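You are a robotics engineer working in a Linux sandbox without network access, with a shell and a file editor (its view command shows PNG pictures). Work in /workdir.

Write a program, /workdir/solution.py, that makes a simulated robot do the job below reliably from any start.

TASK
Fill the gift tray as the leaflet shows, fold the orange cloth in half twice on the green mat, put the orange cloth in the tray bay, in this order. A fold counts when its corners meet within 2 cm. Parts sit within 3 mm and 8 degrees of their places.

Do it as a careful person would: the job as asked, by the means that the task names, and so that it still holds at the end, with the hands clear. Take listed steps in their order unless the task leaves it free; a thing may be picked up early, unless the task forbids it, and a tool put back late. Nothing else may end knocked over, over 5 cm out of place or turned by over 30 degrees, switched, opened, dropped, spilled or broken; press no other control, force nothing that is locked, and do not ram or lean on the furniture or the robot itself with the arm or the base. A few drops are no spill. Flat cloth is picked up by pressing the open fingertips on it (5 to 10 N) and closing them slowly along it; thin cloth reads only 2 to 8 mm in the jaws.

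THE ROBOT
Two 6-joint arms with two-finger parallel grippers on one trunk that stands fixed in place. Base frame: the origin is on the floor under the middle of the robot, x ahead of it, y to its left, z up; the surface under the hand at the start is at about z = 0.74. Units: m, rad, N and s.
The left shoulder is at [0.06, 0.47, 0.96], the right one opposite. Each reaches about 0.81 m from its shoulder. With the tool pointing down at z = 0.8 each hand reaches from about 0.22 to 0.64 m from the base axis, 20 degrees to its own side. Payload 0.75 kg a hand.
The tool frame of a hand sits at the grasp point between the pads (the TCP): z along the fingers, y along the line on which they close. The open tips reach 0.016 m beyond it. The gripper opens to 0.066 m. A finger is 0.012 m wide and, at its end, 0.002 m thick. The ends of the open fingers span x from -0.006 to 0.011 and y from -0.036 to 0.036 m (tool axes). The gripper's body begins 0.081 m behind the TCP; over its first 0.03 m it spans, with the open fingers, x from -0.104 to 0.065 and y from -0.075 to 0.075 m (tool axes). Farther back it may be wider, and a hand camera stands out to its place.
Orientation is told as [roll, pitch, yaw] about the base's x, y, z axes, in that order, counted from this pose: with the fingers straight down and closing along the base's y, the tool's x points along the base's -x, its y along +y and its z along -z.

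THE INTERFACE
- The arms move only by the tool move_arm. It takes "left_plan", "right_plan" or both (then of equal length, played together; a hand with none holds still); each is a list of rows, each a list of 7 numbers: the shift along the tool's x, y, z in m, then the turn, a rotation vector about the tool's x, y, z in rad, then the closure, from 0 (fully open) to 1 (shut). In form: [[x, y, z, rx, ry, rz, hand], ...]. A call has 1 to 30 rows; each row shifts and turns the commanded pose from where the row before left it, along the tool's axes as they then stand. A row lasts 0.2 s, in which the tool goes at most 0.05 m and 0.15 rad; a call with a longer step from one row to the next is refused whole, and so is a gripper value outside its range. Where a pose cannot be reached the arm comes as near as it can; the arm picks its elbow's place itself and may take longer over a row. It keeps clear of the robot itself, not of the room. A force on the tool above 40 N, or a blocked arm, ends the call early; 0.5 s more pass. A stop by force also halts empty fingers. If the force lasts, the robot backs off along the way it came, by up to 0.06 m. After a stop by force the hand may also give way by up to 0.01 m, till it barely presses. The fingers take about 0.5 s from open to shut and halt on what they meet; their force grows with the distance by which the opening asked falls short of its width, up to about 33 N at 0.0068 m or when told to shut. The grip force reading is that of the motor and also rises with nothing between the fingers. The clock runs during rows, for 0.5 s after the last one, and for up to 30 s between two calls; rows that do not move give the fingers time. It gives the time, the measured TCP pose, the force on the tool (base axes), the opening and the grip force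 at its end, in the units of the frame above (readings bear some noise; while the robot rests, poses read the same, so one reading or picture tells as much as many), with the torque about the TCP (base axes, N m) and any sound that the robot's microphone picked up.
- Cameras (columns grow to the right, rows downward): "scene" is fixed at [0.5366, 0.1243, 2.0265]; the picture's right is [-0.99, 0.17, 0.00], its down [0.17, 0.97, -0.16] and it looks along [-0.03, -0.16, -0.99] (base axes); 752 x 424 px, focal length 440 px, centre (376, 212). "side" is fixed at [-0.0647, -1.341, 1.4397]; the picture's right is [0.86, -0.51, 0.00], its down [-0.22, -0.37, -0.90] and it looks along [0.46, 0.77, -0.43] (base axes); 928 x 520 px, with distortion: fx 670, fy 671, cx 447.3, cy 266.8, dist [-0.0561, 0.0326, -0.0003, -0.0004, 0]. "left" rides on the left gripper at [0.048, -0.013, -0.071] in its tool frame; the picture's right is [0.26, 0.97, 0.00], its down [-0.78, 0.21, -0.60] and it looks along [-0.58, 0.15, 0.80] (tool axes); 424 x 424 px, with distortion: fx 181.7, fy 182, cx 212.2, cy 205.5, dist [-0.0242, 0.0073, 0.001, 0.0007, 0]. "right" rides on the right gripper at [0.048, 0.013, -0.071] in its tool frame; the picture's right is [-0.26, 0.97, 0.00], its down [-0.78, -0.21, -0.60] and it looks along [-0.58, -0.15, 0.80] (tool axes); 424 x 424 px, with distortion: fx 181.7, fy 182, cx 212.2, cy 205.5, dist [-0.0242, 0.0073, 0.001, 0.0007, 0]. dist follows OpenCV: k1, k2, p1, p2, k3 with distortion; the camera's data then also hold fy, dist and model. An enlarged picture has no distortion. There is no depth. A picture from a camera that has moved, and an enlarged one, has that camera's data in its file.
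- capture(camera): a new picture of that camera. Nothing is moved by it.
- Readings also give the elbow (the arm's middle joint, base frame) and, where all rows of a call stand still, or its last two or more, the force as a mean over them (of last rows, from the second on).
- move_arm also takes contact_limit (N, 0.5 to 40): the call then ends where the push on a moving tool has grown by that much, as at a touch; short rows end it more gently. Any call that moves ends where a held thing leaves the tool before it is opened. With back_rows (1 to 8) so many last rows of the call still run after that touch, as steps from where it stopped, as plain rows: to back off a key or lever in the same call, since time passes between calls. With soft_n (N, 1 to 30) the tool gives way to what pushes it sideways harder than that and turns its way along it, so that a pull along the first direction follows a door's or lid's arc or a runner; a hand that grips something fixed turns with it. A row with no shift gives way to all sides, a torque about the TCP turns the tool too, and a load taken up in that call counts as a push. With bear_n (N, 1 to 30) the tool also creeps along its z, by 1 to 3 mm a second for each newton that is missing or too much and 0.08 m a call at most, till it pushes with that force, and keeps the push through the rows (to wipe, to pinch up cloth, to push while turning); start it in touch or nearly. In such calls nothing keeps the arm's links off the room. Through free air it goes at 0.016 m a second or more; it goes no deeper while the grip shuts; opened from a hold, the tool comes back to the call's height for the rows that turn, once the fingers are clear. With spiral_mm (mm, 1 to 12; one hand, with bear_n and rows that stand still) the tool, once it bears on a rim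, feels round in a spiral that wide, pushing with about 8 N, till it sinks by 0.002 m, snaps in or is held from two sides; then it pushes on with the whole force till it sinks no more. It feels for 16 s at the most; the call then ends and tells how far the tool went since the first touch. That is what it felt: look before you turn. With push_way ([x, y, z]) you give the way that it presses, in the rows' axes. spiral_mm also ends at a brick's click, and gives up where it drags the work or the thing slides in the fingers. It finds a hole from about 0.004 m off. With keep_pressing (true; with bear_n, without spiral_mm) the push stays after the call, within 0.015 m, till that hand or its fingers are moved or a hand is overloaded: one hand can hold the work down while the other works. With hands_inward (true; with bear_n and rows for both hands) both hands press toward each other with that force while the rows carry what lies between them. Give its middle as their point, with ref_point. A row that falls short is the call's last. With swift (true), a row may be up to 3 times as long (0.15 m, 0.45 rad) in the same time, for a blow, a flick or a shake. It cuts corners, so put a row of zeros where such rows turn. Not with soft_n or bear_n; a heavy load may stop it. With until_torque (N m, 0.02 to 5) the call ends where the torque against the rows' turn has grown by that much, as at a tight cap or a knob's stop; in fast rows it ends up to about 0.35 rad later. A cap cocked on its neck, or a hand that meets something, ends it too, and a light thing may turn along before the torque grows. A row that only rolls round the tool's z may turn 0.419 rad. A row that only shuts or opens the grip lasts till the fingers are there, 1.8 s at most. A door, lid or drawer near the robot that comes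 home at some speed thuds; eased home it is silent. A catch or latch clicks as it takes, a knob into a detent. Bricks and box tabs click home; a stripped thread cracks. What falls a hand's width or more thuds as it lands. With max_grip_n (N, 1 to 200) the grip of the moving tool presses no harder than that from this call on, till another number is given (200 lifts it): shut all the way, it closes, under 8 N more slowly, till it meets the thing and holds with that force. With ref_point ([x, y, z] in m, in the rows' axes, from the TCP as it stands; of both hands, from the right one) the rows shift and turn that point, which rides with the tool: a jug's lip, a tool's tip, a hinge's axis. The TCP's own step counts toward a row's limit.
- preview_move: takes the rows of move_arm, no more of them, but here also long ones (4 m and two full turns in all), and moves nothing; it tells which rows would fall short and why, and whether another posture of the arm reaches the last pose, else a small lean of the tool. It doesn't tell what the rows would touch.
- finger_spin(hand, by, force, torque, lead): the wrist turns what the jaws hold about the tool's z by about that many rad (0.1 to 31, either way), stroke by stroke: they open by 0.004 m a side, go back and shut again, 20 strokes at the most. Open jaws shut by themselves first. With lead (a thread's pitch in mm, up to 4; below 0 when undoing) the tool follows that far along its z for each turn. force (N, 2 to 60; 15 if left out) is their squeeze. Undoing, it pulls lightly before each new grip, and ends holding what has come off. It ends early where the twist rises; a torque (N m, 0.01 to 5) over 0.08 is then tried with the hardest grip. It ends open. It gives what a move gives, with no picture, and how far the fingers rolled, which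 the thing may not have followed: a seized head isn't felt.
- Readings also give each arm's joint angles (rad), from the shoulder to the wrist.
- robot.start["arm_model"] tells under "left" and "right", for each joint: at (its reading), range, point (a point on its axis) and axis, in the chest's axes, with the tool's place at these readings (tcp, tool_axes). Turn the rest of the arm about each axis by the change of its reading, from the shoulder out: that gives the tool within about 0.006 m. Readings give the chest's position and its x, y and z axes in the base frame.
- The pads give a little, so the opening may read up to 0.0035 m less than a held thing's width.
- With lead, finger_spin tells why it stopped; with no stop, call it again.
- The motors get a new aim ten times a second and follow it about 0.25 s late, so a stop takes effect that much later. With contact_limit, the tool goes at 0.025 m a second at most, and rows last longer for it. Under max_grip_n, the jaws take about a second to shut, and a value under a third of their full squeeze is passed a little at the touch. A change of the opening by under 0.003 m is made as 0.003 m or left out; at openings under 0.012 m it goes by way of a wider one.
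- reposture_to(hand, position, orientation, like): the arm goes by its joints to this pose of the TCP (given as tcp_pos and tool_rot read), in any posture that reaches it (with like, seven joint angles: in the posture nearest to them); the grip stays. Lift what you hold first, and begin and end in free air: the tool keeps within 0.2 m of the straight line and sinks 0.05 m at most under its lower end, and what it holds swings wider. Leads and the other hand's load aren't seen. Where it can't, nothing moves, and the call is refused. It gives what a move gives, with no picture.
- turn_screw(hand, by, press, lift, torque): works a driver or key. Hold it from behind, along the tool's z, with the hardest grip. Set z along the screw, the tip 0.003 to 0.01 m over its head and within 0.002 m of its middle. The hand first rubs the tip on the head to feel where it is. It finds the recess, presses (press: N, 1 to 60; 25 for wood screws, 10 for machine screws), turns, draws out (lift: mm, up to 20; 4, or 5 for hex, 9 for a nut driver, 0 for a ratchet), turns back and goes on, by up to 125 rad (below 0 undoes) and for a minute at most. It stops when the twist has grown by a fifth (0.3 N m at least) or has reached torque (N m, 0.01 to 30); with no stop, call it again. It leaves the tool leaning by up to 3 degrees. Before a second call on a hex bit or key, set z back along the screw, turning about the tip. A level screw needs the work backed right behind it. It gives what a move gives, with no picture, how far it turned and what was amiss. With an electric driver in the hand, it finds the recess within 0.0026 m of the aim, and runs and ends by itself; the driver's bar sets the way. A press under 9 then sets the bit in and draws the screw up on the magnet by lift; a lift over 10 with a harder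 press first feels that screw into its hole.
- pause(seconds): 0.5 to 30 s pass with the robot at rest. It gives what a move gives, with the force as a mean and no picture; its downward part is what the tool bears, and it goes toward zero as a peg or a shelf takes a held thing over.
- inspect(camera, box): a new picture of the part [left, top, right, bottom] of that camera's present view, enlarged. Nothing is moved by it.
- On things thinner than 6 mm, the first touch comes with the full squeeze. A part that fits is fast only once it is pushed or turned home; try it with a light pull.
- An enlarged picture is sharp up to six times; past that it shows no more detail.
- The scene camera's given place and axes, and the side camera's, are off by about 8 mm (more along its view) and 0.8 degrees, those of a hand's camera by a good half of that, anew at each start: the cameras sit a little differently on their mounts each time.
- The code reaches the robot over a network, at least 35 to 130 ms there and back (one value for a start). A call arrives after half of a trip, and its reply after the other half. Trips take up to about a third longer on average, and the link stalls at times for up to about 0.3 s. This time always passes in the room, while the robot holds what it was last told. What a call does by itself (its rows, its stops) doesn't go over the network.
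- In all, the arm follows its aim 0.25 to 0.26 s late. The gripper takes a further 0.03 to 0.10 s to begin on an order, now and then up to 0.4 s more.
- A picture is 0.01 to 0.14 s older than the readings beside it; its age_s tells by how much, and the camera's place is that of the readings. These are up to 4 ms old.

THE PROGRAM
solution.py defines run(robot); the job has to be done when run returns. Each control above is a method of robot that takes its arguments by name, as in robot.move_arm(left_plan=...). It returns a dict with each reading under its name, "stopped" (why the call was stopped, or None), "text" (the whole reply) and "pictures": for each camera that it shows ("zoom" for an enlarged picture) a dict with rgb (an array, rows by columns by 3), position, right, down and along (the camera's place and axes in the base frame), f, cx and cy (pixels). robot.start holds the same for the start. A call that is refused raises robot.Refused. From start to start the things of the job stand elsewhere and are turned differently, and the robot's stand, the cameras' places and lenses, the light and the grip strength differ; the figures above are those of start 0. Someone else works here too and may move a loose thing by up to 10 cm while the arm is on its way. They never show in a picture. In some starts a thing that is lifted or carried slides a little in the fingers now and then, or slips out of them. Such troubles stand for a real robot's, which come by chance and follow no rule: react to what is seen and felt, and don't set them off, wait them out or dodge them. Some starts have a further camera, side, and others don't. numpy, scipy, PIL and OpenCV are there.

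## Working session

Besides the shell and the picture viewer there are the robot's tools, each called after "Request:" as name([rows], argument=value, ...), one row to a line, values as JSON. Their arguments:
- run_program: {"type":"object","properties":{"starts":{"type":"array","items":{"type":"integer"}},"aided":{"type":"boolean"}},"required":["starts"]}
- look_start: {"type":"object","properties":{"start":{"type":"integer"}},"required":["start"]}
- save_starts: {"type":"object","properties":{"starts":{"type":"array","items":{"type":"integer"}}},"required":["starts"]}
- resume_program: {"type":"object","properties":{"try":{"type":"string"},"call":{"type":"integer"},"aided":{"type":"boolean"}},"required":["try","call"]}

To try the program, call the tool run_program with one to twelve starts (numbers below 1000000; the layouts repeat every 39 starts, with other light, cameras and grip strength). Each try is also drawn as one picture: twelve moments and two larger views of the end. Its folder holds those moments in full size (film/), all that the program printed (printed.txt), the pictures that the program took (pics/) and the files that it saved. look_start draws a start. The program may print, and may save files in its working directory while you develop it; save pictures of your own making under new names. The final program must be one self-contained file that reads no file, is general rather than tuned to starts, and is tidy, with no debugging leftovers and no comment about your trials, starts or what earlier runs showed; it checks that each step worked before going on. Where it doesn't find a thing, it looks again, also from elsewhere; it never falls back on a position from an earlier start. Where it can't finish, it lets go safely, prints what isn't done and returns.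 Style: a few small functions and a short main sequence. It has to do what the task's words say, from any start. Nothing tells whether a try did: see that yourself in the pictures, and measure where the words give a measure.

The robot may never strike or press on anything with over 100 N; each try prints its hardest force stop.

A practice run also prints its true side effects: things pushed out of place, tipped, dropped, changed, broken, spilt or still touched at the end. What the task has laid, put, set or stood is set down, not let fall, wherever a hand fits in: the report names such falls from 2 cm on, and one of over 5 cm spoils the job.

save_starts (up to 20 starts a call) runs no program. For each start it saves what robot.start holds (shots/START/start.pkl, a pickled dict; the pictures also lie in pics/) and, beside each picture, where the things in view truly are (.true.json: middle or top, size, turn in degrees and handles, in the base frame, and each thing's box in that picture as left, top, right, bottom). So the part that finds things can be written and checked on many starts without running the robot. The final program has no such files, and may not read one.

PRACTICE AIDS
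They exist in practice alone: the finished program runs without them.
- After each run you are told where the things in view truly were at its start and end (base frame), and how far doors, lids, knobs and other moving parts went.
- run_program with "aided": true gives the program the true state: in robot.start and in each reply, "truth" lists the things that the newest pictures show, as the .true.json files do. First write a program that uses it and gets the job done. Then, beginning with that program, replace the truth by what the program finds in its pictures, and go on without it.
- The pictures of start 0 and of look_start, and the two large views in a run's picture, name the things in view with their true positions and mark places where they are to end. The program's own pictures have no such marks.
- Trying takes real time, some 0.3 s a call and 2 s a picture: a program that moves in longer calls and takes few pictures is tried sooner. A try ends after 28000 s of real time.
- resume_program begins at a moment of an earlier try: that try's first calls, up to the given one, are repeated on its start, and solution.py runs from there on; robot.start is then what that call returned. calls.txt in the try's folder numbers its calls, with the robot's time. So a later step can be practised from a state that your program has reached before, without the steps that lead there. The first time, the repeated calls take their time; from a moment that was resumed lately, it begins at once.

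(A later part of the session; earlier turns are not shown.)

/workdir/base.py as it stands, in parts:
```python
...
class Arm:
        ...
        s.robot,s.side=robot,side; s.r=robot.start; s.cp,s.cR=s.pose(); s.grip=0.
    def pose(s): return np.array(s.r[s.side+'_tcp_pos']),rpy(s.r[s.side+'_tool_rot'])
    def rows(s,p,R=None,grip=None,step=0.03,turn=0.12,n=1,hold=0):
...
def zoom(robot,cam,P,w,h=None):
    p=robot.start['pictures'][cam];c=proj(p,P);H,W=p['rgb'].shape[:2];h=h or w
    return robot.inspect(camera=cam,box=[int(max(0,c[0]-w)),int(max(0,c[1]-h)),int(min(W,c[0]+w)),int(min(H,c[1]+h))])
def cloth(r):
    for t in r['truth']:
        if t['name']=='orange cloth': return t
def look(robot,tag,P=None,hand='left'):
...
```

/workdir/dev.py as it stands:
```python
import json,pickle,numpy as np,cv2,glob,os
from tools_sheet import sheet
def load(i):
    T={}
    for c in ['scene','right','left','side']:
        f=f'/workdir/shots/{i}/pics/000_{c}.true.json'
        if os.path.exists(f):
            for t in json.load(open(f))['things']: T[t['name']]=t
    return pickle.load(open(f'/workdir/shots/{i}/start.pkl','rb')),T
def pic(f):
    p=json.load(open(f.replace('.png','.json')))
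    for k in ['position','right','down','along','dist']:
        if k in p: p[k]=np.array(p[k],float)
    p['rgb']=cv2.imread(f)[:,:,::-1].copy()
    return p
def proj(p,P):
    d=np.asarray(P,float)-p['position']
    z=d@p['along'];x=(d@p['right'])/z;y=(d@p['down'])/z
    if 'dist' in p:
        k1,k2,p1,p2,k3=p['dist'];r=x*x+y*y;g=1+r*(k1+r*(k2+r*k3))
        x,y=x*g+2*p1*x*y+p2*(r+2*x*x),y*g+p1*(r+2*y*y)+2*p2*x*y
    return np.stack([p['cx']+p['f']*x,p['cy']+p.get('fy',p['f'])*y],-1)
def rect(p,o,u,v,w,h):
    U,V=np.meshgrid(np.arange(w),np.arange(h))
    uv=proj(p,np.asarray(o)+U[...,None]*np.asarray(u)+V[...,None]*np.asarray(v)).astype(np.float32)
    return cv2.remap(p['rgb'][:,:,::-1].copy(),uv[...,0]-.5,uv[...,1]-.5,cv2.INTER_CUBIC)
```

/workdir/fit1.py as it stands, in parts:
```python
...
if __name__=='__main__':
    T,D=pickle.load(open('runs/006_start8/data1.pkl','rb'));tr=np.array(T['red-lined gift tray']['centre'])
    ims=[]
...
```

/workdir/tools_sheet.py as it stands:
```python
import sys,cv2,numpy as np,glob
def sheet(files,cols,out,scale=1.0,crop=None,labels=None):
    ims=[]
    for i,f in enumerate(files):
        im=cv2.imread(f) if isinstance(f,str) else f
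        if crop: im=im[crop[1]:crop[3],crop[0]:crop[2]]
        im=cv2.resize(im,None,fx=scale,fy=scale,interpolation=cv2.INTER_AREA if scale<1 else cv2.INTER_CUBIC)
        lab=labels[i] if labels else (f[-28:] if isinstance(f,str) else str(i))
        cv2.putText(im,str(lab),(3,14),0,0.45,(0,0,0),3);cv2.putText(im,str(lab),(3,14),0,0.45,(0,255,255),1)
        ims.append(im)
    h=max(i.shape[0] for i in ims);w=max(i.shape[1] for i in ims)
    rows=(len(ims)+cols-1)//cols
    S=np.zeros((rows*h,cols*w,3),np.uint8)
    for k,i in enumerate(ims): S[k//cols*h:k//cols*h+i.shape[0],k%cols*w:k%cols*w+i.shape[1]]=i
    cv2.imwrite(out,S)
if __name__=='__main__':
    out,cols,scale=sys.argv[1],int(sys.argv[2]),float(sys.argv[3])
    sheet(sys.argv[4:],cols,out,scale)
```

View /workdir/tmp/a.png

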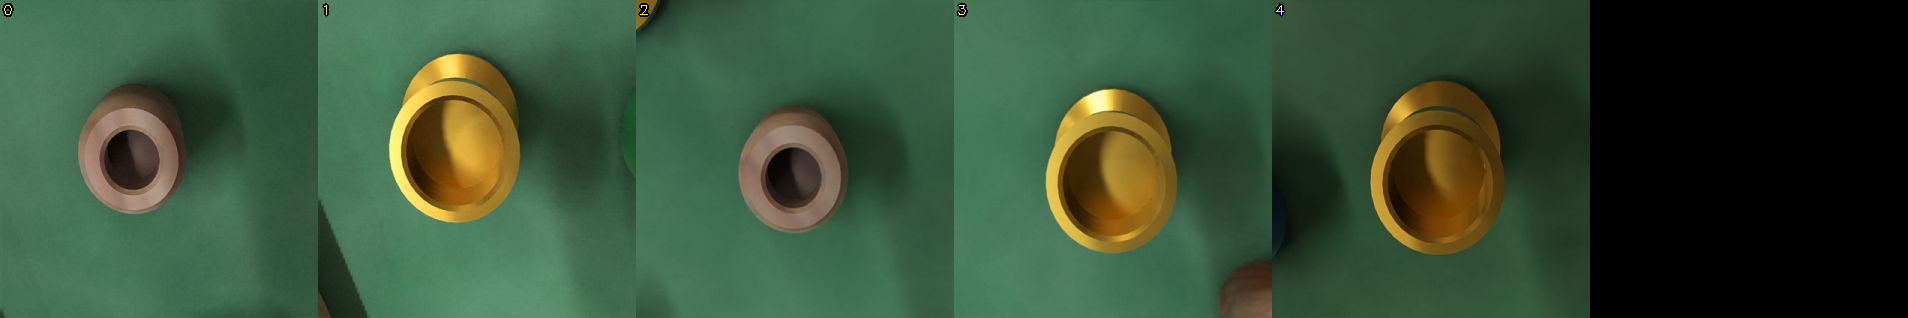

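```bash
cd /workdir; python3 - <<'E'
from dev import *
T,D=pickle.load(open('runs/006_start8/data1.pkl','rb'))
PR={
'incense stand':[[(11.5,0),(13,2),(13,30),(11.5,34)]],
'blue powder jar':[[(17,0),(18,1.5),(18,32),(16.5,37),(12,41.5),(5,44)],[(2.5,44),(4.2,47),(1.7,51)]],
'brass bell':[[(21,0),(21,2),(19,6)],[(19,6),(17,14),(14.5,29),(12,34),(6,38)],[(5.5,38),(6.7,50),(6.7,74),(4,79)]],
'brass candlestick':[[(15,0),(16,1),(16,3),(6,9)],[(5.5,9),(5.5,23)],[(6,22),(13,27),(13,43)],[(13,43),(14,45),(14,46)]],
'white candle':[[(9,0),(10,1),(10,44),(1,48)]],
'stubby incense stick':[[(5,0),(6,1),(6,30),(3,36)]]}
ims=[]
for tag,r,P,cp,cR in D[3:10]:
    if tag not in PR: continue
    p=P['zoom'];c=np.array(T[tag]['centre']);c[2]=.74
    v=c-p['position'];v[2]=0;v/=np.linalg.norm(v);u=np.array([v[1],-v[0],0])
    off={'incense stand':(-7.0,10.5),'blue powder jar':(-5.4,11.4),'brass bell':(-6.5,11.7),'brass candlestick':(-5.3,12.1),'white candle':(-6.6,11.4),'stubby incense stick':(-5.8,12.7)}[tag]
    c=c+u*off[0]/1e3+[0,0,off[1]/1e3]
    o=c-u*.022+[0,0,.084];S=7
    im=rect(p,o,u*.001/S,[0,0,-.001/S],44*S,97*S)
    for piece in PR[tag]:
        a=np.linspace(0,2*np.pi,72);pts=np.vstack([c+np.c_[r*np.cos(a),r*np.sin(a),z+0*a]/1e3 for r,z in piece])
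        d=pts-p['position'];t=((c-p['position'])@v)/(d@v);q=p['position']+d*t[:,None]-o
        h=cv2.convexHull((np.c_[q@u,-q[:,2]]*1e3*S*16).astype(np.int32));cv2.polylines(im,[h],True,(255,0,255),1,cv2.LINE_AA,4)
    ims.append(im)
sheet(ims,7,'tmp/a.png')
E
```

```text
(no output)
```

View /workdir/tmp/a.png

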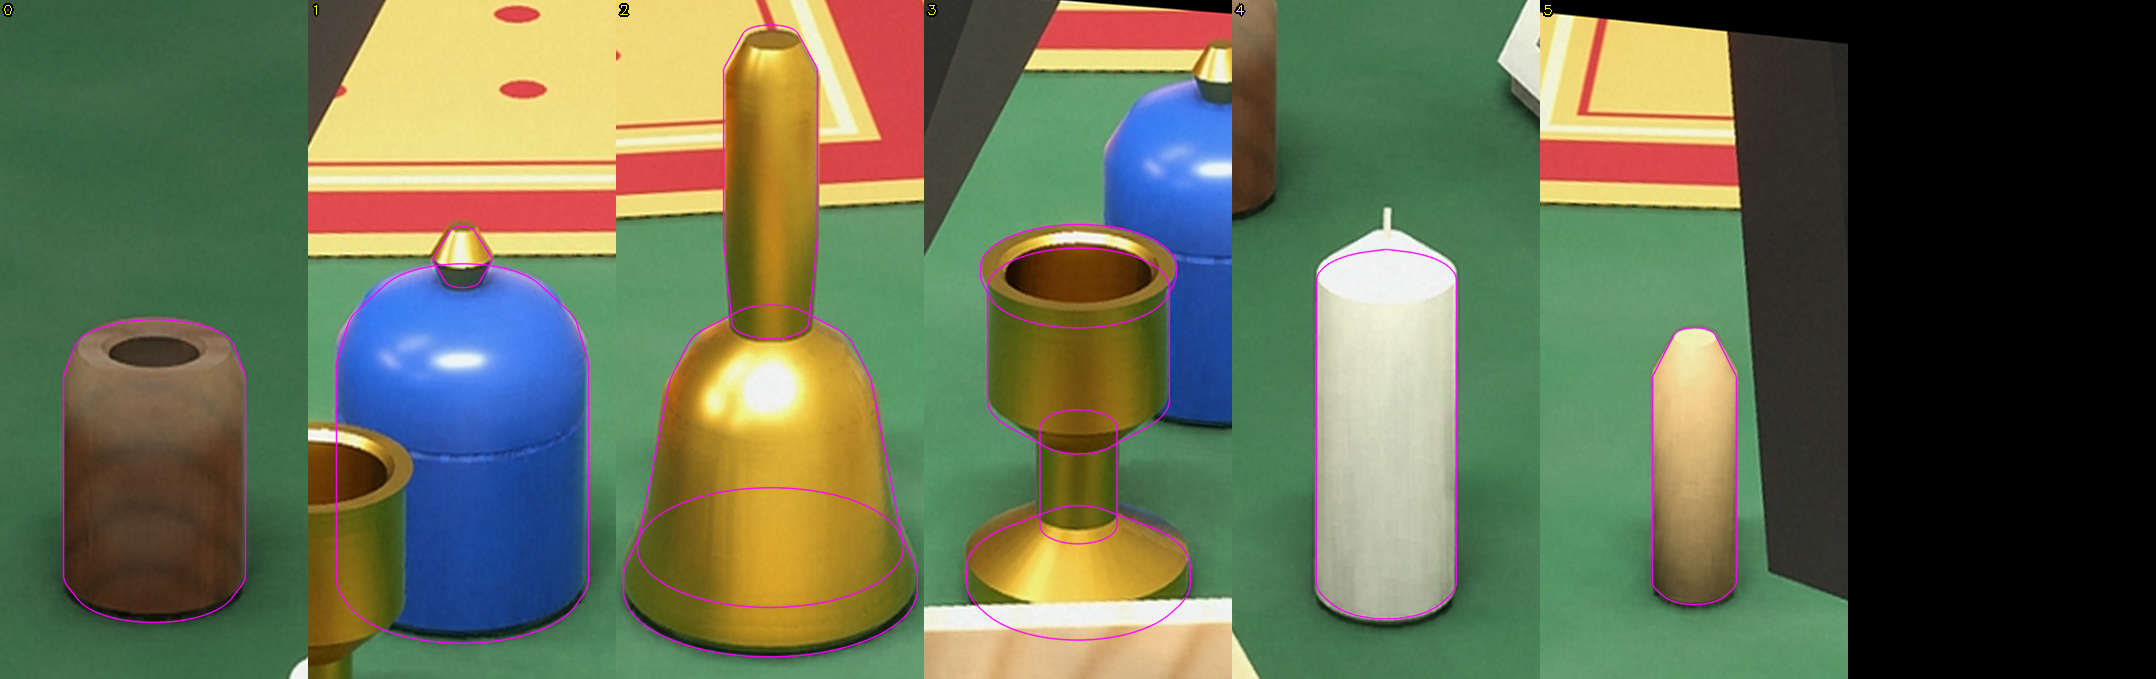

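```bash
cd /workdir; mkdir -p src; cat > src/a_geom.py <<'E'
import cv2
import numpy as np
from scipy.ndimage import gaussian_filter, map_coordinates
from scipy.spatial.transform import Rotation

TABLE = 0.74
UP = np.array([0.0, 0.0, 1.0])
MM = 0.001
DEG = np.pi / 180

# Half length, half width, wall, rim height and floor height of the tray.
TRAY_X, TRAY_Y, WALL, RIM, FLOOR = 0.153, 0.122, 0.006, 0.024, 0.005
BAY_X, BLOCK_X, WELL_X, WELL_FLOOR = -0.031, 0.085, 0.116, 0.012
# The leaflet's row of wells from left to right: (y on the tray, radius).
WELLS = {"stand": (0.094, 0.0147), "blue jar": (0.053, 0.0197), "bell": (0.0023, 0.0227),
         "green jar": (-0.046, 0.0197), "candlestick": (-0.092, 0.0177)}

# Profiles of the turned parts as (radius, height) in mm.
JAR = [(16.2, 0), (18, 1.8), (18, 32), (16.5, 37.5), (12, 42), (2.6, 44.5), (4.3, 47), (1.7, 51)]
PROFILES = {
    "stand": [(11.2, 0), (13, 2), (13, 30), (11.3, 34)],
    "blue jar": JAR,
    "green jar": JAR,
    "bell": [(20, 0), (21, 1), (21, 2.5), (19, 6.5), (17.3, 14), (14.5, 29), (12, 34), (5.6, 38.5),
             (6.7, 50), (6.7, 74), (4, 79)],
    "candlestick": [(15, 0), (16, 1), (16, 3.5), (5.6, 9), (5.6, 22), (13, 27), (13, 43), (14, 45), (14, 46)],
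    "candle": [(9, 0), (10, 1), (10, 45.5), (1.5, 51)],
    "stick": [(5, 0), (6, 1), (6, 30), (3, 36)],
}


# ---------------------------------------------------------------- poses

def pose(position=(0, 0, 0), rotvec=(0, 0, 0)):
    T = np.eye(4)
    T[:3, :3] = cv2.Rodrigues(np.array(rotvec, float))[0]
    T[:3, 3] = position
    return T


def nudge(v):
    """The pose of a six-vector: a shift and a rotation vector."""
    return pose(v[:3], v[3:])


def six(T):
    return np.r_[T[:3, 3], Rotation.from_matrix(T[:3, :3]).as_rotvec()]


def inv(T):
    out = np.eye(4)
    out[:3, :3] = T[:3, :3].T
    out[:3, 3] = -T[:3, 3] @ T[:3, :3]
    return out


def carry(T, points):
    return np.asarray(points) @ T[:3, :3].T + T[:3, 3]


def unit(v):
    return v / np.maximum(np.linalg.norm(v, axis=-1, keepdims=True), 1e-12)


def tool_pose(position, yaw=0.0, tilt=0.0, roll=0.0):
    """Fingers down, the camera's side facing away from yaw, the tips leaning toward yaw by tilt."""
    T = np.eye(4)
    T[:3, :3] = Rotation.from_euler("xyz", [roll, -tilt, yaw]).as_matrix() @ np.diag([-1.0, 1, -1])
    T[:3, 3] = position
    return T


def circle(radius, z, n=48):
    a = np.linspace(0, 2 * np.pi, n + 1)
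    return np.c_[radius * np.cos(a), radius * np.sin(a), np.full(n + 1, z)]


# ---------------------------------------------------------------- pictures

class View:
    """One picture with its lens; stated is the camera's pose as the robot tells it."""

    def __init__(self, picture):
        self.rgb = np.asarray(picture["rgb"])
        self.size = np.array(self.rgb.shape[1::-1])
        self.focal = np.array([picture["f"], picture.get("fy", picture["f"])])
        self.centre = np.array([picture["cx"], picture["cy"]])
        self.dist = np.array(picture.get("dist", np.zeros(5)), float)
        self.stated = pose(picture["position"])
        axes = np.column_stack([picture[k] for k in ("right", "down", "along")])
        self.stated[:3, :3] = Rotation.from_matrix(axes).as_matrix()
        self.smooth = cv2.GaussianBlur(self.rgb.astype(np.float32), (0, 0), 0.7)

    def project(self, points):
        """Pixels of points in the camera's frame."""
        xy = np.clip(points[..., :2] / np.maximum(points[..., 2:], 1e-3), -3, 3)
        x, y = xy[..., 0], xy[..., 1]
        k1, k2, p1, p2, k3 = self.dist
        r = x * x + y * y
        bent = xy * (1 + r * (k1 + r * (k2 + r * k3)))[..., None]
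        bent += np.stack([2 * p1 * x * y + p2 * (r + 2 * x * x), p1 * (r + 2 * y * y) + 2 * p2 * x * y], -1)
        return self.centre + self.focal * bent

    def shows(self, pixels, margin=2):
        return ((pixels > margin) & (pixels < self.size - margin)).all(-1)

    def colours(self, pixels):
        at = [pixels[..., 1] - 0.5, pixels[..., 0] - 0.5]
        return np.stack([map_coordinates(self.smooth[..., c], at, order=1, mode="nearest") for c in range(3)], -1)

    def edge_profiles(self, pixels, normals, contrast, offsets):
        """Along each normal: how surely the wanted kind of edge is there (0 to 1), and how steep it is."""
        line = pixels[:, None] + offsets[None, :, None] * normals[:, None]
        inner, outer = self.colours(line - normals[:, None]), self.colours(line + normals[:, None])
        change = np.log(inner + 12) - np.log(outer + 12)
        light = change.mean(-1)
        any_hue = np.sqrt(((change - light[..., None]) ** 2).sum(-1) * 2 + 0.05 * light ** 2)
        strength = np.where(contrast.any(1)[:, None], (change * contrast[:, None]).sum(-1), any_hue)
        sure = np.clip((strength - 0.05) / 0.17, 0, 1) * self.shows(line)
        return sure, np.linalg.norm(inner - outer, axis=-1)


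# ---------------------------------------------------------------- models of what is seen

# How the log colour falls across an edge, from its left to its right as seen from outside the body.
ANY, WARM, PALE, DARK, HOLLOW = (0, 0, 0), (1, -1, 0), (-1, 1, 0), (-0.3, -0.3, -0.3), (-1.6, 0, 0)


def chain(points, contrast):
    """Rows (start, end, contrast) for the edges along a line of points."""
    points = np.asarray(points, float)
    return np.c_[points[:-1], points[1:], np.tile(contrast, (len(points) - 1, 1))]


def ray_points(eye, points, axis, levels):
    """Where the rays from eye through the points cross the levels, and how far along that is."""
    way = points - eye
    t = (levels[None] - eye[axis]) / np.where(abs(way[:, axis]) < 1e-9, 1e-9, way[:, axis])[:, None]
    return eye + t[..., None] * way[:, None], t


class Part:
    """A turned part. It stands on a level or rides in a hand; its numbers are kept under its name."""

    def __init__(self, name):
        self.name, self.keys = name, [name]
        self.radii, self.heights = np.array(PROFILES[name], float).T * MM
        self.radius, self.height = self.radii.max(), self.heights[-1]
        self.levels = np.unique(np.r_[self.heights, np.arange(0, self.height, 0.002)])
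        self.hand = None

    def pose(self, state):
        own = nudge(np.r_[state[self.name], 0])
        return own if self.hand is None else self.hand.true(state) @ self.seat @ own

    def edges(self, eye):
        rows = [chain(circle(r, z), ANY) for r, z in zip(self.radii, self.heights)]
        heading, away = np.arctan2(eye[1], eye[0]), max(np.hypot(*eye[:2]), 1e-6)
        for i, slope in enumerate(np.diff(self.radii) / np.diff(self.heights)):
            grazing = (self.radii[i] + slope * (eye[2] - self.heights[i])) / away
            for a in (heading + np.arccos(grazing) * np.array([-1, 1]) if abs(grazing) < 1 else []):
                r, z = self.radii[i:i + 2], self.heights[i:i + 2]
                rows.append(chain(np.c_[r * np.cos(a), r * np.sin(a), z], ANY))
        rows = np.vstack(rows)
        return rows[~self.hides(eye, (rows[:, :3] + rows[:, 3:6]) / 2, -0.15 * MM, np.inf)]

    def hides(self, eye, points, margin=0.001, reach=1.0):
        at, t = ray_points(eye, points, 2, self.levels)
        inside = np.hypot(at[..., 0], at[..., 1]) < np.interp(self.levels, self.heights, self.radii) + margin
        return (inside & (t > 0) & (t < reach)).any(1)


class Tray:
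    keys = ["tray"]

    def pose(self, state):
        x, y, yaw = state["tray"]
        return pose((x, y, TABLE), UP * yaw)

    def edges(self, eye):
        rows = [chain(circle(r, RIM) + (WELL_X, y, 0), HOLLOW) for y, r in WELLS.values()]
        for out in np.array([(1.0, 0, 0), (0, 1, 0), (-1, 0, 0), (0, -1, 0)]):
            along = np.cross(UP, out)
            half, length = abs(out) @ (TRAY_X, TRAY_Y, 0), abs(along) @ (TRAY_X, TRAY_Y, 0)
            line = np.linspace(-1, 1, 31)[:, None] * along * (length - 0.012)
            outer, inner = line + out * half, line[::-1] + out * (half - WALL)
            outer[:, 2] = RIM if eye @ out < half else 0
            inner[:, 2] = np.where((eye @ out > half - WALL) | (inner[:, 0] > BLOCK_X), RIM, FLOOR)
            rows += [chain(outer, WARM), chain(inner, PALE)]
        rows = np.vstack(rows)
        low = (rows[:, 2] == FLOOR) | (rows[:, 5] == FLOOR)
        crossing = ray_points(eye, rows[:, :3], 2, np.array([RIM]))[0][:, 0]
        in_bay = (abs(crossing[:, :2] - (BAY_X, 0)) < TRAY_Y - WALL).all(1)
        return rows[~low | (in_bay & (rows[:, 2] == rows[:, 5]))]

    def hides(self, eye, points):
        at = ray_points(eye, points, 2, np.array([RIM]))[0][:, 0]
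        return (points[:, 2] < RIM + MM) & (abs(at[:, :2]) < (TRAY_X + MM, TRAY_Y + MM)).all(1)


def in_fingers(points, opening, margin):
    """Which points of the tool's frame lie within margin of a finger."""
    x, y, z = points[..., 0], abs(points[..., 1]) - opening / 2, points[..., 2]
    levels = [-0.081, -0.045, -0.028, -0.015, 0.0175]
    return ((z < 0.0175 + margin) & (z > -0.081)
            & (x > np.interp(z, levels, [-0.026, -0.023, -0.017, -0.0125, -0.0015]) - margin)
            & (x < np.interp(z, levels, [0.026, 0.025, 0.019, 0.015, 0.0085]) + margin)
            & (y > np.interp(z, levels, [0.002, 0.005, 0.004, 0.003, 0.0]) - margin)
            & (y < np.interp(z, levels, [0.042, 0.042, 0.031, 0.015, 0.002]) + margin))


class Fingers:
    """The two fingers as the hand's own camera sees them."""
    keys = []
    OUTLINE = np.array([(15.1, 14.6, -15), (8.4, 0.65, 17.7), (-1.4, 0.1, 16.4), (-21.2, 5.5, -40)]) * MM

    def __init__(self, hand):
        self.hand = hand

    def pose(self, state):
        return self.hand.true(state)

    def edges(self, eye):
        line = self.OUTLINE + (0, self.hand.opening / 2, 0)
        return np.vstack([chain(line[::-1], DARK), chain(line * (1, -1, 1), DARK)])

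    def hides(self, eye, points):
        at, t = ray_points(eye, points, 2, np.arange(-0.064, 0.0185, 0.0015))
        lean = in_fingers(at, self.hand.opening, 0.0012) & (t > 0) & (t < 1)
        return lean.any(1) | (points[:, 2] < eye[2] + 0.01)


# ---------------------------------------------------------------- fitting models to pictures

class Belief(dict):
    """Named groups of numbers with their joint covariance, updated picture by picture."""

    def __init__(self):
        super().__init__()
        self.slots, self.cov = {}, np.zeros((0, 0))

    def reset(self, name, mean, sigma):
        if name not in self.slots:
            self.slots[name] = len(self.cov) + np.arange(len(sigma))
            self.cov = np.pad(self.cov, (0, len(sigma)))
        slot = self.slots[name]
        self[name] = np.zeros(len(slot)) + mean
        self.cov[slot] = self.cov[:, slot] = 0
        self.cov[slot, slot] = np.square(sigma)

    def loosen(self, name, sigma):
        self.cov[self.slots[name], self.slots[name]] += np.square(sigma)

    def sigma(self, name):
        return np.sqrt(np.diag(self.cov)[self.slots[name]])

    def modes(self, names):
        """Columns by which all numbers move for independent unit errors in the named ones."""
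        rows = np.concatenate([self.slots[n] for n in dict.fromkeys(names)])
        root = np.linalg.cholesky(self.cov[np.ix_(rows, rows)] + 1e-14 * np.eye(len(rows)))
        return np.linalg.solve(root, self.cov[rows]).T

    def shifted(self, change):
        return {name: self[name] + change[slot] for name, slot in self.slots.items()}


class Outline:
    """Points along the visible edges of some bodies, and how their pixels move with the modes."""

    def __init__(self, view, camera, bodies, covers, belief, modes, e):
        def placed(e):
            state = belief.shifted(modes @ e)
            to_camera = inv(camera.pose(state))
            return [to_camera @ b.pose(state) for b in bodies]

        state = belief.shifted(modes @ e)
        here = placed(e)
        others = np.array([placed(e + 1e-3 * step) for step in np.eye(len(e))])
        blocks = [(b, inv(b.pose(state)) @ camera.pose(state)) for b in covers]
        columns = []
        for i, (body, T) in enumerate(zip(bodies, here)):
            points, tangents, contrast = self.sample(view, body.edges(inv(T)[:3, 3]), T)
            seen = view.shows(view.project(carry(T, points)), 4)
            for cover, to_cover in blocks:
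                if cover is not body:
                    seen[seen] = ~cover.hides(to_cover[:3, 3], carry(to_cover @ T, points[seen]))
            points, tangents, contrast = points[seen], tangents[seen], contrast[seen]
            pixels = view.project(carry(T, points))
            along = unit(view.project(carry(T, points + 1e-5 * tangents)) - pixels)
            moved = view.project(np.einsum("kij,nj->nki", others[:, i, :3], np.c_[points, np.ones(len(points))]))
            columns.append((pixels, along[:, ::-1] * (-1, 1), contrast, (moved - pixels[:, None]) / 1e-3,
                            np.full(len(points), i)))
        self.pixels, self.normals, self.contrast, motion, self.owner = map(np.concatenate, zip(*columns))
        self.slopes = np.einsum("nki,ni->nk", motion, self.normals)
        self.counts = np.bincount(self.owner, minlength=len(bodies))

    @staticmethod
    def sample(view, rows, T):
        ends = carry(T, rows[:, :6].reshape(-1, 2, 3))
        pixels = view.project(ends)
        useful = (ends[..., 2] > 0.01).all(1) & view.shows(pixels, -view.size.min() / 2).any(1)
        rows, lengths = rows[useful], np.linalg.norm(pixels[useful, 1] - pixels[useful, 0], axis=1)
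        total = np.r_[0, np.cumsum(lengths)]
        at = np.interp(np.arange(1, total[-1], max(2.5, total[-1] / 400)), total, np.arange(len(total)))
        rows, way = rows[at.astype(int)], rows[at.astype(int), 3:6] - rows[at.astype(int), :3]
        return rows[:, :3] + (at % 1)[:, None] * way, unit(way), rows[:, 6:]


def coarse_match(view, outline, e, spread, rng):
    """The best of many random tries round e, drawn ever closer. Gives it and the spread left."""
    reach = int(np.clip(3.5 * np.sqrt((outline.slopes ** 2).sum(1).max()) * spread, 5, 70))
    sure, _ = view.edge_profiles(outline.pixels, outline.normals, outline.contrast, np.arange(-reach, reach + 1.0))
    weights = 1 / np.sqrt(outline.counts[outline.owner] + 30)
    sure = np.pad(sure * weights[:, None], ((0, 0), (1, 1)))
    best, root = np.zeros(len(e)), np.eye(len(e)) * spread
    for _ in range(6):
        tries = best + rng.standard_normal((1200, len(e))) @ root
        blur = max(0.3 * np.sqrt(((outline.slopes @ root.T) ** 2).sum(1).mean()), 0.7)
        soft = gaussian_filter(sure, (0, blur), mode="constant") * np.sqrt(1 + (blur / 1.2) ** 2)
        columns = np.clip(np.rint(tries @ outline.slopes.T).astype(int) + reach + 1, 0, 2 * reach + 2)
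        score = 3 * np.minimum(soft, weights[:, None])[np.arange(len(sure)), columns].sum(1)
        elite = tries[np.argsort(score - 0.5 * ((e + tries) ** 2).sum(1))[-60:]]
        best = elite.mean(0)
        root = np.linalg.cholesky(np.cov(elite.T) + 0.15 * root.T @ root).T
    return e + best


def fine_match(view, outline, e, reach):
    """One robust step toward the nearest edges. Gives e, its information, and which points lie on edges."""
    offsets = np.arange(-reach - 0.5, reach + 0.6, 0.5)
    sure, steep = view.edge_profiles(outline.pixels, outline.normals, outline.contrast, offsets)
    peak = np.zeros(steep.shape, bool)
    peak[:, 1:-1] = (steep[:, 1:-1] >= steep[:, :-2]) & (steep[:, 1:-1] > steep[:, 2:])
    merit = peak * sure * steep ** 0.5 * np.exp(-0.5 * (offsets / reach) ** 2)
    rows, k = np.arange(len(merit)), merit.argmax(1).clip(1, len(offsets) - 2)
    a, b, c = steep[rows, k - 1], steep[rows, k], steep[rows, k + 1]
    found = offsets[k] + 0.25 * np.clip((a - c) / np.minimum(a - 2 * b + c, -1e-6), -1, 1)
    trust = (merit[rows, k] > 0) * sure[rows, k] / (0.6 ** 2 * (1 + outline.counts[outline.owner] / 25))
    step = np.zeros(len(e))
    for scale in np.geomspace(reach, max(0.6, reach / 4), 5):
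        weighted = outline.slopes.T * trust / (1 + ((found - outline.slopes @ step) / scale) ** 2)
        information = np.eye(len(e)) + weighted @ outline.slopes
        step = np.linalg.solve(information, weighted @ found - e)
    return e + step, information, (trust > 0) & (sure[rows, k] > 0.3) & (abs(found - outline.slopes @ step) < 1.5)


class Fit:
    """Matches bodies to a view. support tells the share of each outline that lies on edges; keep() adopts it."""

    def __init__(self, belief, view, camera, bodies, covers=()):
        self.belief, self.modes = belief, belief.modes(camera.keys + [k for b in bodies for k in b.keys])
        self.e, self.information = np.zeros(self.modes.shape[1]), np.eye(self.modes.shape[1])
        self.support, self.counts = dict.fromkeys(bodies, 0.0), dict.fromkeys(bodies, 0)
        rng = np.random.default_rng(0)
        for spread, reach in ((1.2, 0), (0.4, 0), (0, 5), (0, 3), (0, 2)):
            self.outline = outline = Outline(view, camera, bodies, covers, belief, self.modes, self.e)
            if len(outline.pixels) < 8:
                return
            if reach:
                self.e, self.information, self.on_edge = fine_match(view, outline, self.e, reach)
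            elif np.sqrt((outline.slopes ** 2).sum(1).mean()) * spread > 1.5:
                self.e = coarse_match(view, outline, self.e, spread, rng)
        hits = np.bincount(outline.owner, self.on_edge, len(bodies))
        self.support = dict(zip(bodies, hits / np.maximum(outline.counts, 1)))
        self.counts = dict(zip(bodies, outline.counts))

    def state(self):
        return self.belief.shifted(self.modes @ self.e)

    def keep(self):
        self.belief.update(self.state())
        self.belief.cov -= self.modes @ (np.eye(len(self.e)) - np.linalg.inv(self.information)) @ self.modes.T
E
cat > an1.py <<'E'
import sys,time,pickle,glob
exec(open('src/a_geom.py').read())
from tools_sheet import sheet
NAMES={'incense stand':'stand','blue powder jar':'blue jar','brass bell':'bell','green powder jar':'green jar','brass candlestick':'candlestick','white candle':'candle','stubby incense stick':'stick'}
def rd(r,side):
    a=r[side+'_tool_rot'];return tool_pose(r[side+'_tcp_pos'],a[2],-a[1],a[0])
def draw(view,fit,scale=1):
    im=cv2.resize(view.rgb[:,:,::-1],None,fx=scale,fy=scale,interpolation=cv2.INTER_CUBIC)
    ok=getattr(fit,'on_edge',np.zeros(len(fit.outline.pixels),bool))
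    for u,o in zip(fit.outline.pixels,ok): cv2.circle(im,tuple(((u*scale-.5)*16).astype(int)),12,(255,255,0) if o else (255,0,255),-1,cv2.LINE_AA,4)
    return im
class H:
    keys=['err','mount']
    def true(s,st): return s.read@nudge(st['err'])
    def pose(s,st): return s.true(st)@s.mount@nudge(st['mount'])
class Poly:
    keys=[]
    def __init__(s,C,con=WARM):
        C=np.array(C);C[:,2]=.741
        s.rows=np.vstack([chain(np.linspace(C[i],C[(i+1)%4],30),con) for i in range(4)])
    def pose(s,st): return np.eye(4)
    def edges(s,eye): return s.rows
if __name__=='__main__':
  for f in sorted(glob.glob('runs/*/data2.pkl')):
    T,S,D=pickle.load(open(f,'rb'));ims=[];out=[]
    for side in['right','left']:
        b=Belief();h=H();h.read=rd(S,side);v=View(S['pictures'][side]);h.mount=inv(h.read)@v.stated;h.opening=.066
        b.reset('err',0,[1e-6]*6);b.reset('mount',0,[.005]*3+[.007]*3)
        fg=Fingers(h);t=time.time();F=Fit(b,v,h,[fg]);F.keep();print(side,F.support[fg],(b['mount']*1e3).round(1),(b.sigma('mount')*1e3).round(2),time.time()-t);ims.append(draw(v,F))
        b.reset('tray',[*T['red-lined gift tray']['centre'][:2],0],[1e-5]*3);tray=Tray();parts=[]
        for k,n in NAMES.items():
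            parts.append(Part(n));b.reset(n,[*T[k]['centre'][:2],.74,0,0],[.0004,.0004,1e-5,1e-5,1e-5])
        cl=Poly(T['orange cloth']['own_corners'])
        mt=T['green mat']['top'];mat=Poly(np.array(mt)+np.array([(1,1,0),(1,-1,0),(-1,-1,0),(-1,1,0)])*[.34,.54,0])
        for tag,sd,r,p,cp,cR in D:
            if tag!='hand' or sd!=side: continue
            v=View(p);h.read=v.stated@inv(h.mount);b.reset('err',0,[.006]*3+[.04]*3)
            t=time.time();F=Fit(b,v,h,[tray,cl,mat]+parts,[tray,fg]+parts);F.keep()
            e=b['err'];R=h.read[:3,:3]
            print(h.read[:3,3].round(2),'dp',(R@e[:3]*1e3).round(1),'rot',(R@e[3:]/DEG).round(2),'sig',(b.sigma('err')[:3].max()*1e3).round(1),(b.sigma('err')[3:].max()/DEG).round(2),' '.join('%.1f'%F.support[x] if F.counts[x]>8 else ' - ' for x in F.support),'%.1fs'%(time.time()-t)) if '13' in f else 0
            out.append((side,np.array(r[side+'_joint angles']),h.read,e.copy(),b.cov[np.ix_(b.slots['err'],b.slots['err'])].copy(),cp,cR));ims.append(draw(v,F))
    pickle.dump((S['arm_model'],out),open(f.replace('data2','err2'),'wb'))
    if '13' in f: sheet(ims[0:20:2]+ims[29:34],5,'tmp/a.png',.9)
E
python3 an1.py
```

```text
right 0.12921348314606743 [-6.  -5.5 -0.9  0.5 -1.3  0.4] [0.85 1.11 2.02 6.7  6.81 6.57] 0.08067965507507324
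[ 0.34 -0.38  0.93] dp [13.1  5.8 -1.2] rot [ 0.7  -0.93  0.76] sig 2.0 0.4 1.0  -  0.6  -  1.0  -  0.0 0.0  -   -  0.3s
[ 0.44 -0.38  0.9 ] dp [13.6  5.5 -1.5] rot [ 0.45 -0.92  0.8 ] sig 1.9 0.4 0.9  -  0.5  -   -  0.0  -  0.9  -   -  0.2s
[ 0.51 -0.47  0.87] dp [-2.3 11.9 -0.9] rot [-0.17 -1.24  0.69] sig 1.9 0.38 0.9 1.0 0.7  -   -  0.9 1.0 0.7  -  1.0 0.3s
[ 0.51 -0.47  0.87] dp [-0.  10.8  2.5] rot [-0.51 -1.42  0.42] sig 1.8 0.38 0.9 1.0 0.5  -   -  0.9 0.9 0.8  -  1.0 0.2s
[ 0.51 -0.43  0.87] dp [ 7.2 11.2 -0.1] rot [ 0.2  -0.97  0.76] sig 1.7 0.39 0.9  -  0.3  -   -   -   -  0.0  -  1.0 0.2s
[ 0.51 -0.3   0.87] dp [  4.9 -10.    0.2] rot [ 1.22 -1.26  0.72] sig 1.6 0.37 0.8  -  1.0  -  1.0  -   -  1.0  -  0.8 0.3s
[ 0.51 -0.29  0.87] dp [11.3 -4.1  0.2] rot [ 1.14 -1.07  0.79] sig 1.6 0.38 0.8  -  0.6  -   -   -   -   -   -  1.0 0.2s
[ 0.49 -0.19  0.88] dp [ 3.6 -8.7  0.3] rot [ 1.39 -1.08  0.83] sig 1.5 0.36 0.7  -  0.9 1.0 1.0 1.0 0.8 1.0 1.0 0.3 0.3s
[ 0.4  -0.18  0.88] dp [ 3.4 -8.1  0.4] rot [ 1.53 -0.99  0.72] sig 1.5 0.35 0.7  -  0.9 1.0 0.9  -  0.8 0.8 1.0 1.0 0.3s
[ 0.3  -0.17  0.88] dp [ 8.9 -2.2  0.8] rot [ 2.1  -0.9   0.83] sig 1.4 0.35 0.8 1.0 0.8 0.9 1.0  -   -  0.7 1.0  -  0.3s
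[ 0.28 -0.23  0.88] dp [12.6  6.7  0.9] rot [ 1.8  -0.2   0.75] sig 1.4 0.36 0.5 0.7 0.6 0.8 1.0 1.0 0.9 0.8 0.2 1.0 0.3s
[ 0.28 -0.24  0.88] dp [7.8 9.6 6.2] rot [1.25 0.34 0.88] sig 1.3 0.35 0.8 0.8 0.2 0.9 0.9 0.9 1.0 0.8 0.7 0.9 0.3s
[ 0.4  -0.24  0.88] dp [11.8  5.2  0.9] rot [ 1.36 -0.66  0.82] sig 1.3 0.36 0.8 0.5 0.0  -  1.0 1.0 0.1 0.9 1.0 1.0 0.2s
[ 0.4  -0.24  0.88] dp [11.1 -2.1 -2.2] rot [ 1.23 -1.08  0.49] sig 1.3 0.33 1.0  -  0.8 0.9 1.0 0.0 0.5 0.7 1.0  -  0.3s
[ 0.49 -0.24  0.88] dp [-1.6 -9.   0.1] rot [ 1.15 -1.44  0.61] sig 1.3 0.33 0.8  -  0.6 0.0 0.4  -  0.7 1.0 1.0 0.8 0.3s
[ 0.3  -0.43  0.88] dp [ 7.8 10.2 -0. ] rot [-0.09 -1.63  0.84] sig 1.3 0.33 0.8 1.0 0.7  -   -  1.0 0.8 0.7  -  0.9 0.3s
[ 0.3  -0.43  0.88] dp [8.  5.6 7.3] rot [-0.91 -1.09  0.14] sig 1.2 0.34 0.8 0.0 0.4 1.0 0.2 0.9  -   -  0.2 0.9 0.2s
[ 0.39 -0.5   0.88] dp [ 2.9 10.4  1.4] rot [-0.39 -1.26  0.68] sig 1.2 0.32 0.9 1.0 0.8  -  1.0 0.9 1.0 0.8  -  0.9 0.3s
[ 0.35 -0.38  0.93] dp [12.   5.2  1.7] rot [ 0.42 -0.81  0.69] sig 1.2 0.33 0.9  -  0.6  -  1.0  -  0.0 0.0  -   -  0.3s
[ 0.44 -0.38  0.9 ] dp [12.1  4.8  1.4] rot [ 0.18 -0.89  0.79] sig 1.1 0.33 0.9  -  0.5  -   -  0.0  -  0.9  -   -  0.2s
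[ 0.45 -0.38  0.9 ] dp [12.5  4.5  1. ] rot [-0.05 -0.9   0.92] sig 1.1 0.33 0.9  -  0.5  -   -   -   -  1.0  -   -  0.2s
[ 0.45 -0.38  0.9 ] dp [12.   4.5  1.4] rot [ 0.   -0.82  0.88] sig 1.1 0.32 0.9  -  0.5  -   -  0.0  -  1.0  -   -  0.2s
[ 0.45 -0.38  0.9 ] dp [13.4  5.   1.1] rot [ 0.27 -0.7   0.85] sig 1.1 0.32 0.9  -  0.5  -   -  0.0  -  0.9  -   -  0.2s
[ 0.44 -0.38  0.89] dp [11.8  4.6  1. ] rot [ 0.1  -0.77  0.79] sig 1.1 0.32 0.9  -  0.5  -   -   -   -  0.9  -   -  0.2s
[ 0.45 -0.38  0.9 ] dp [11.5  4.8  1.6] rot [ 0.21 -0.9   0.75] sig 1.1 0.32 0.9  -  0.5  -   -  0.0  -  0.9  -   -  0.2s
[ 0.44 -0.38  0.9 ] dp [11.3  5.   1.9] rot [ 0.2  -0.81  0.79] sig 1.0 0.31 0.9  -  0.5  -   -  0.0  -  0.9  -   -  0.2s
[ 0.44 -0.38  0.9 ] dp [11.6  4.4  1.5] rot [ 0.02 -0.77  0.76] sig 1.0 0.31 0.9  -  0.5  -   -  0.0  -  1.0  -   -  0.2s
[ 0.45 -0.38  0.9 ] dp [10.8  4.9  2.2] rot [ 0.05 -0.92  0.82] sig 1.0 0.31 0.9  -  0.5  -   -  0.0  -  0.9  -   -  0.2s
left 0.10869565217391304 [-0.4  1.1  3.1 -0.1  0.2 -0.2] [0.7  0.8  1.02 6.85 6.79 5.85] 0.04012036323547363
[0.33 0.16 0.95] dp [-2.1 -2.4 -1. ] rot [-0.41  0.31  1.09] sig 1.2 0.4  -  0.9 1.0  -   -   -   -   -   -   -  0.2s
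[0.33 0.06 0.9 ] dp [-5.6 -0.4 -4.1] rot [-0.58 -0.08  1.65] sig 1.1 0.39 0.8 1.0 0.6  -   -  0.9 1.0 0.9  -  0.9 0.2s
[0.33 0.05 0.9 ] dp [-4.7  3.9 -2.8] rot [-0.89  0.39  1.52] sig 1.1 0.38 0.9 1.0 0.9 0.9 1.0  -  0.9 0.8 1.0 0.9 0.3s
[0.43 0.25 0.9 ] dp [-6.1  2.9 -0.1] rot [-1.34  0.14  1.58] sig 1.1 0.37 0.9 1.0 0.5 1.0 1.0 0.9 0.9 0.7 0.9 1.0 0.3s
[0.53 0.25 0.88] dp [-4.2  3.4  0.4] rot [-1.51  0.17  1.3 ] sig 1.2 0.37 0.9 1.0 0.2  -  0.7 0.9 1.0 0.7  -  0.9 0.3s
[0.53 0.25 0.88] dp [-1.9  5.6  0.3] rot [-1.48  0.55  1.21] sig 1.3 0.38 0.9 1.0 0.6 0.8 1.0  -  1.0 0.8 1.0  -  0.2s
[0.28 0.25 0.85] dp [-4.9  2.4 -5. ] rot [-0.95 -0.19  1.7 ] sig 1.3 0.38 0.4 0.9 0.7  -   -  0.9 0.7  -   -  0.9 0.2s
[0.28 0.25 0.85] dp [-3.9  1.8 -1.1] rot [-0.17  0.34  1.65] sig 1.4 0.39  -  0.9 0.9  -   -   -   -   -   -   -  0.2s
[0.28 0.06 0.88] dp [ 1.6 -1.2 -4.1] rot [0.03 0.41 1.15] sig 1.2 0.38  -  0.9 1.0  -   -   -   -   -  0.7  -  0.2s
[0.33 0.15 0.95] dp [-1.7 -2.8 -1.1] rot [-0.37  0.46  0.76] sig 1.0 0.37  -  0.9 1.0  -   -   -   -   -   -   -  0.2s
right 0.10989010989010989 [ 0.7 -3.3  0.8  0.4 -0.  -0. ] [0.79 1.   1.07 6.82 6.85 6.67] 0.04090547561645508
left 0.15508021390374332 [ 4.  -6.6  1.4  0.6  0.9 -0.6] [0.76 0.87 1.31 6.81 6.85 6.71] 0.038938283920288086
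right 0.09340659340659341 [-4.2  4.5  2.7 -0.9 -0.7 -0. ] [0.76 1.   1.45 6.92 6.85 6.67] 0.04789614677429199
left 0.1797752808988764 [  2.  -10.4  -2.    1.7   0.1  -1.2] [0.87 0.86 1.85 6.61 6.8  6.01] 0.04508256912231445
```

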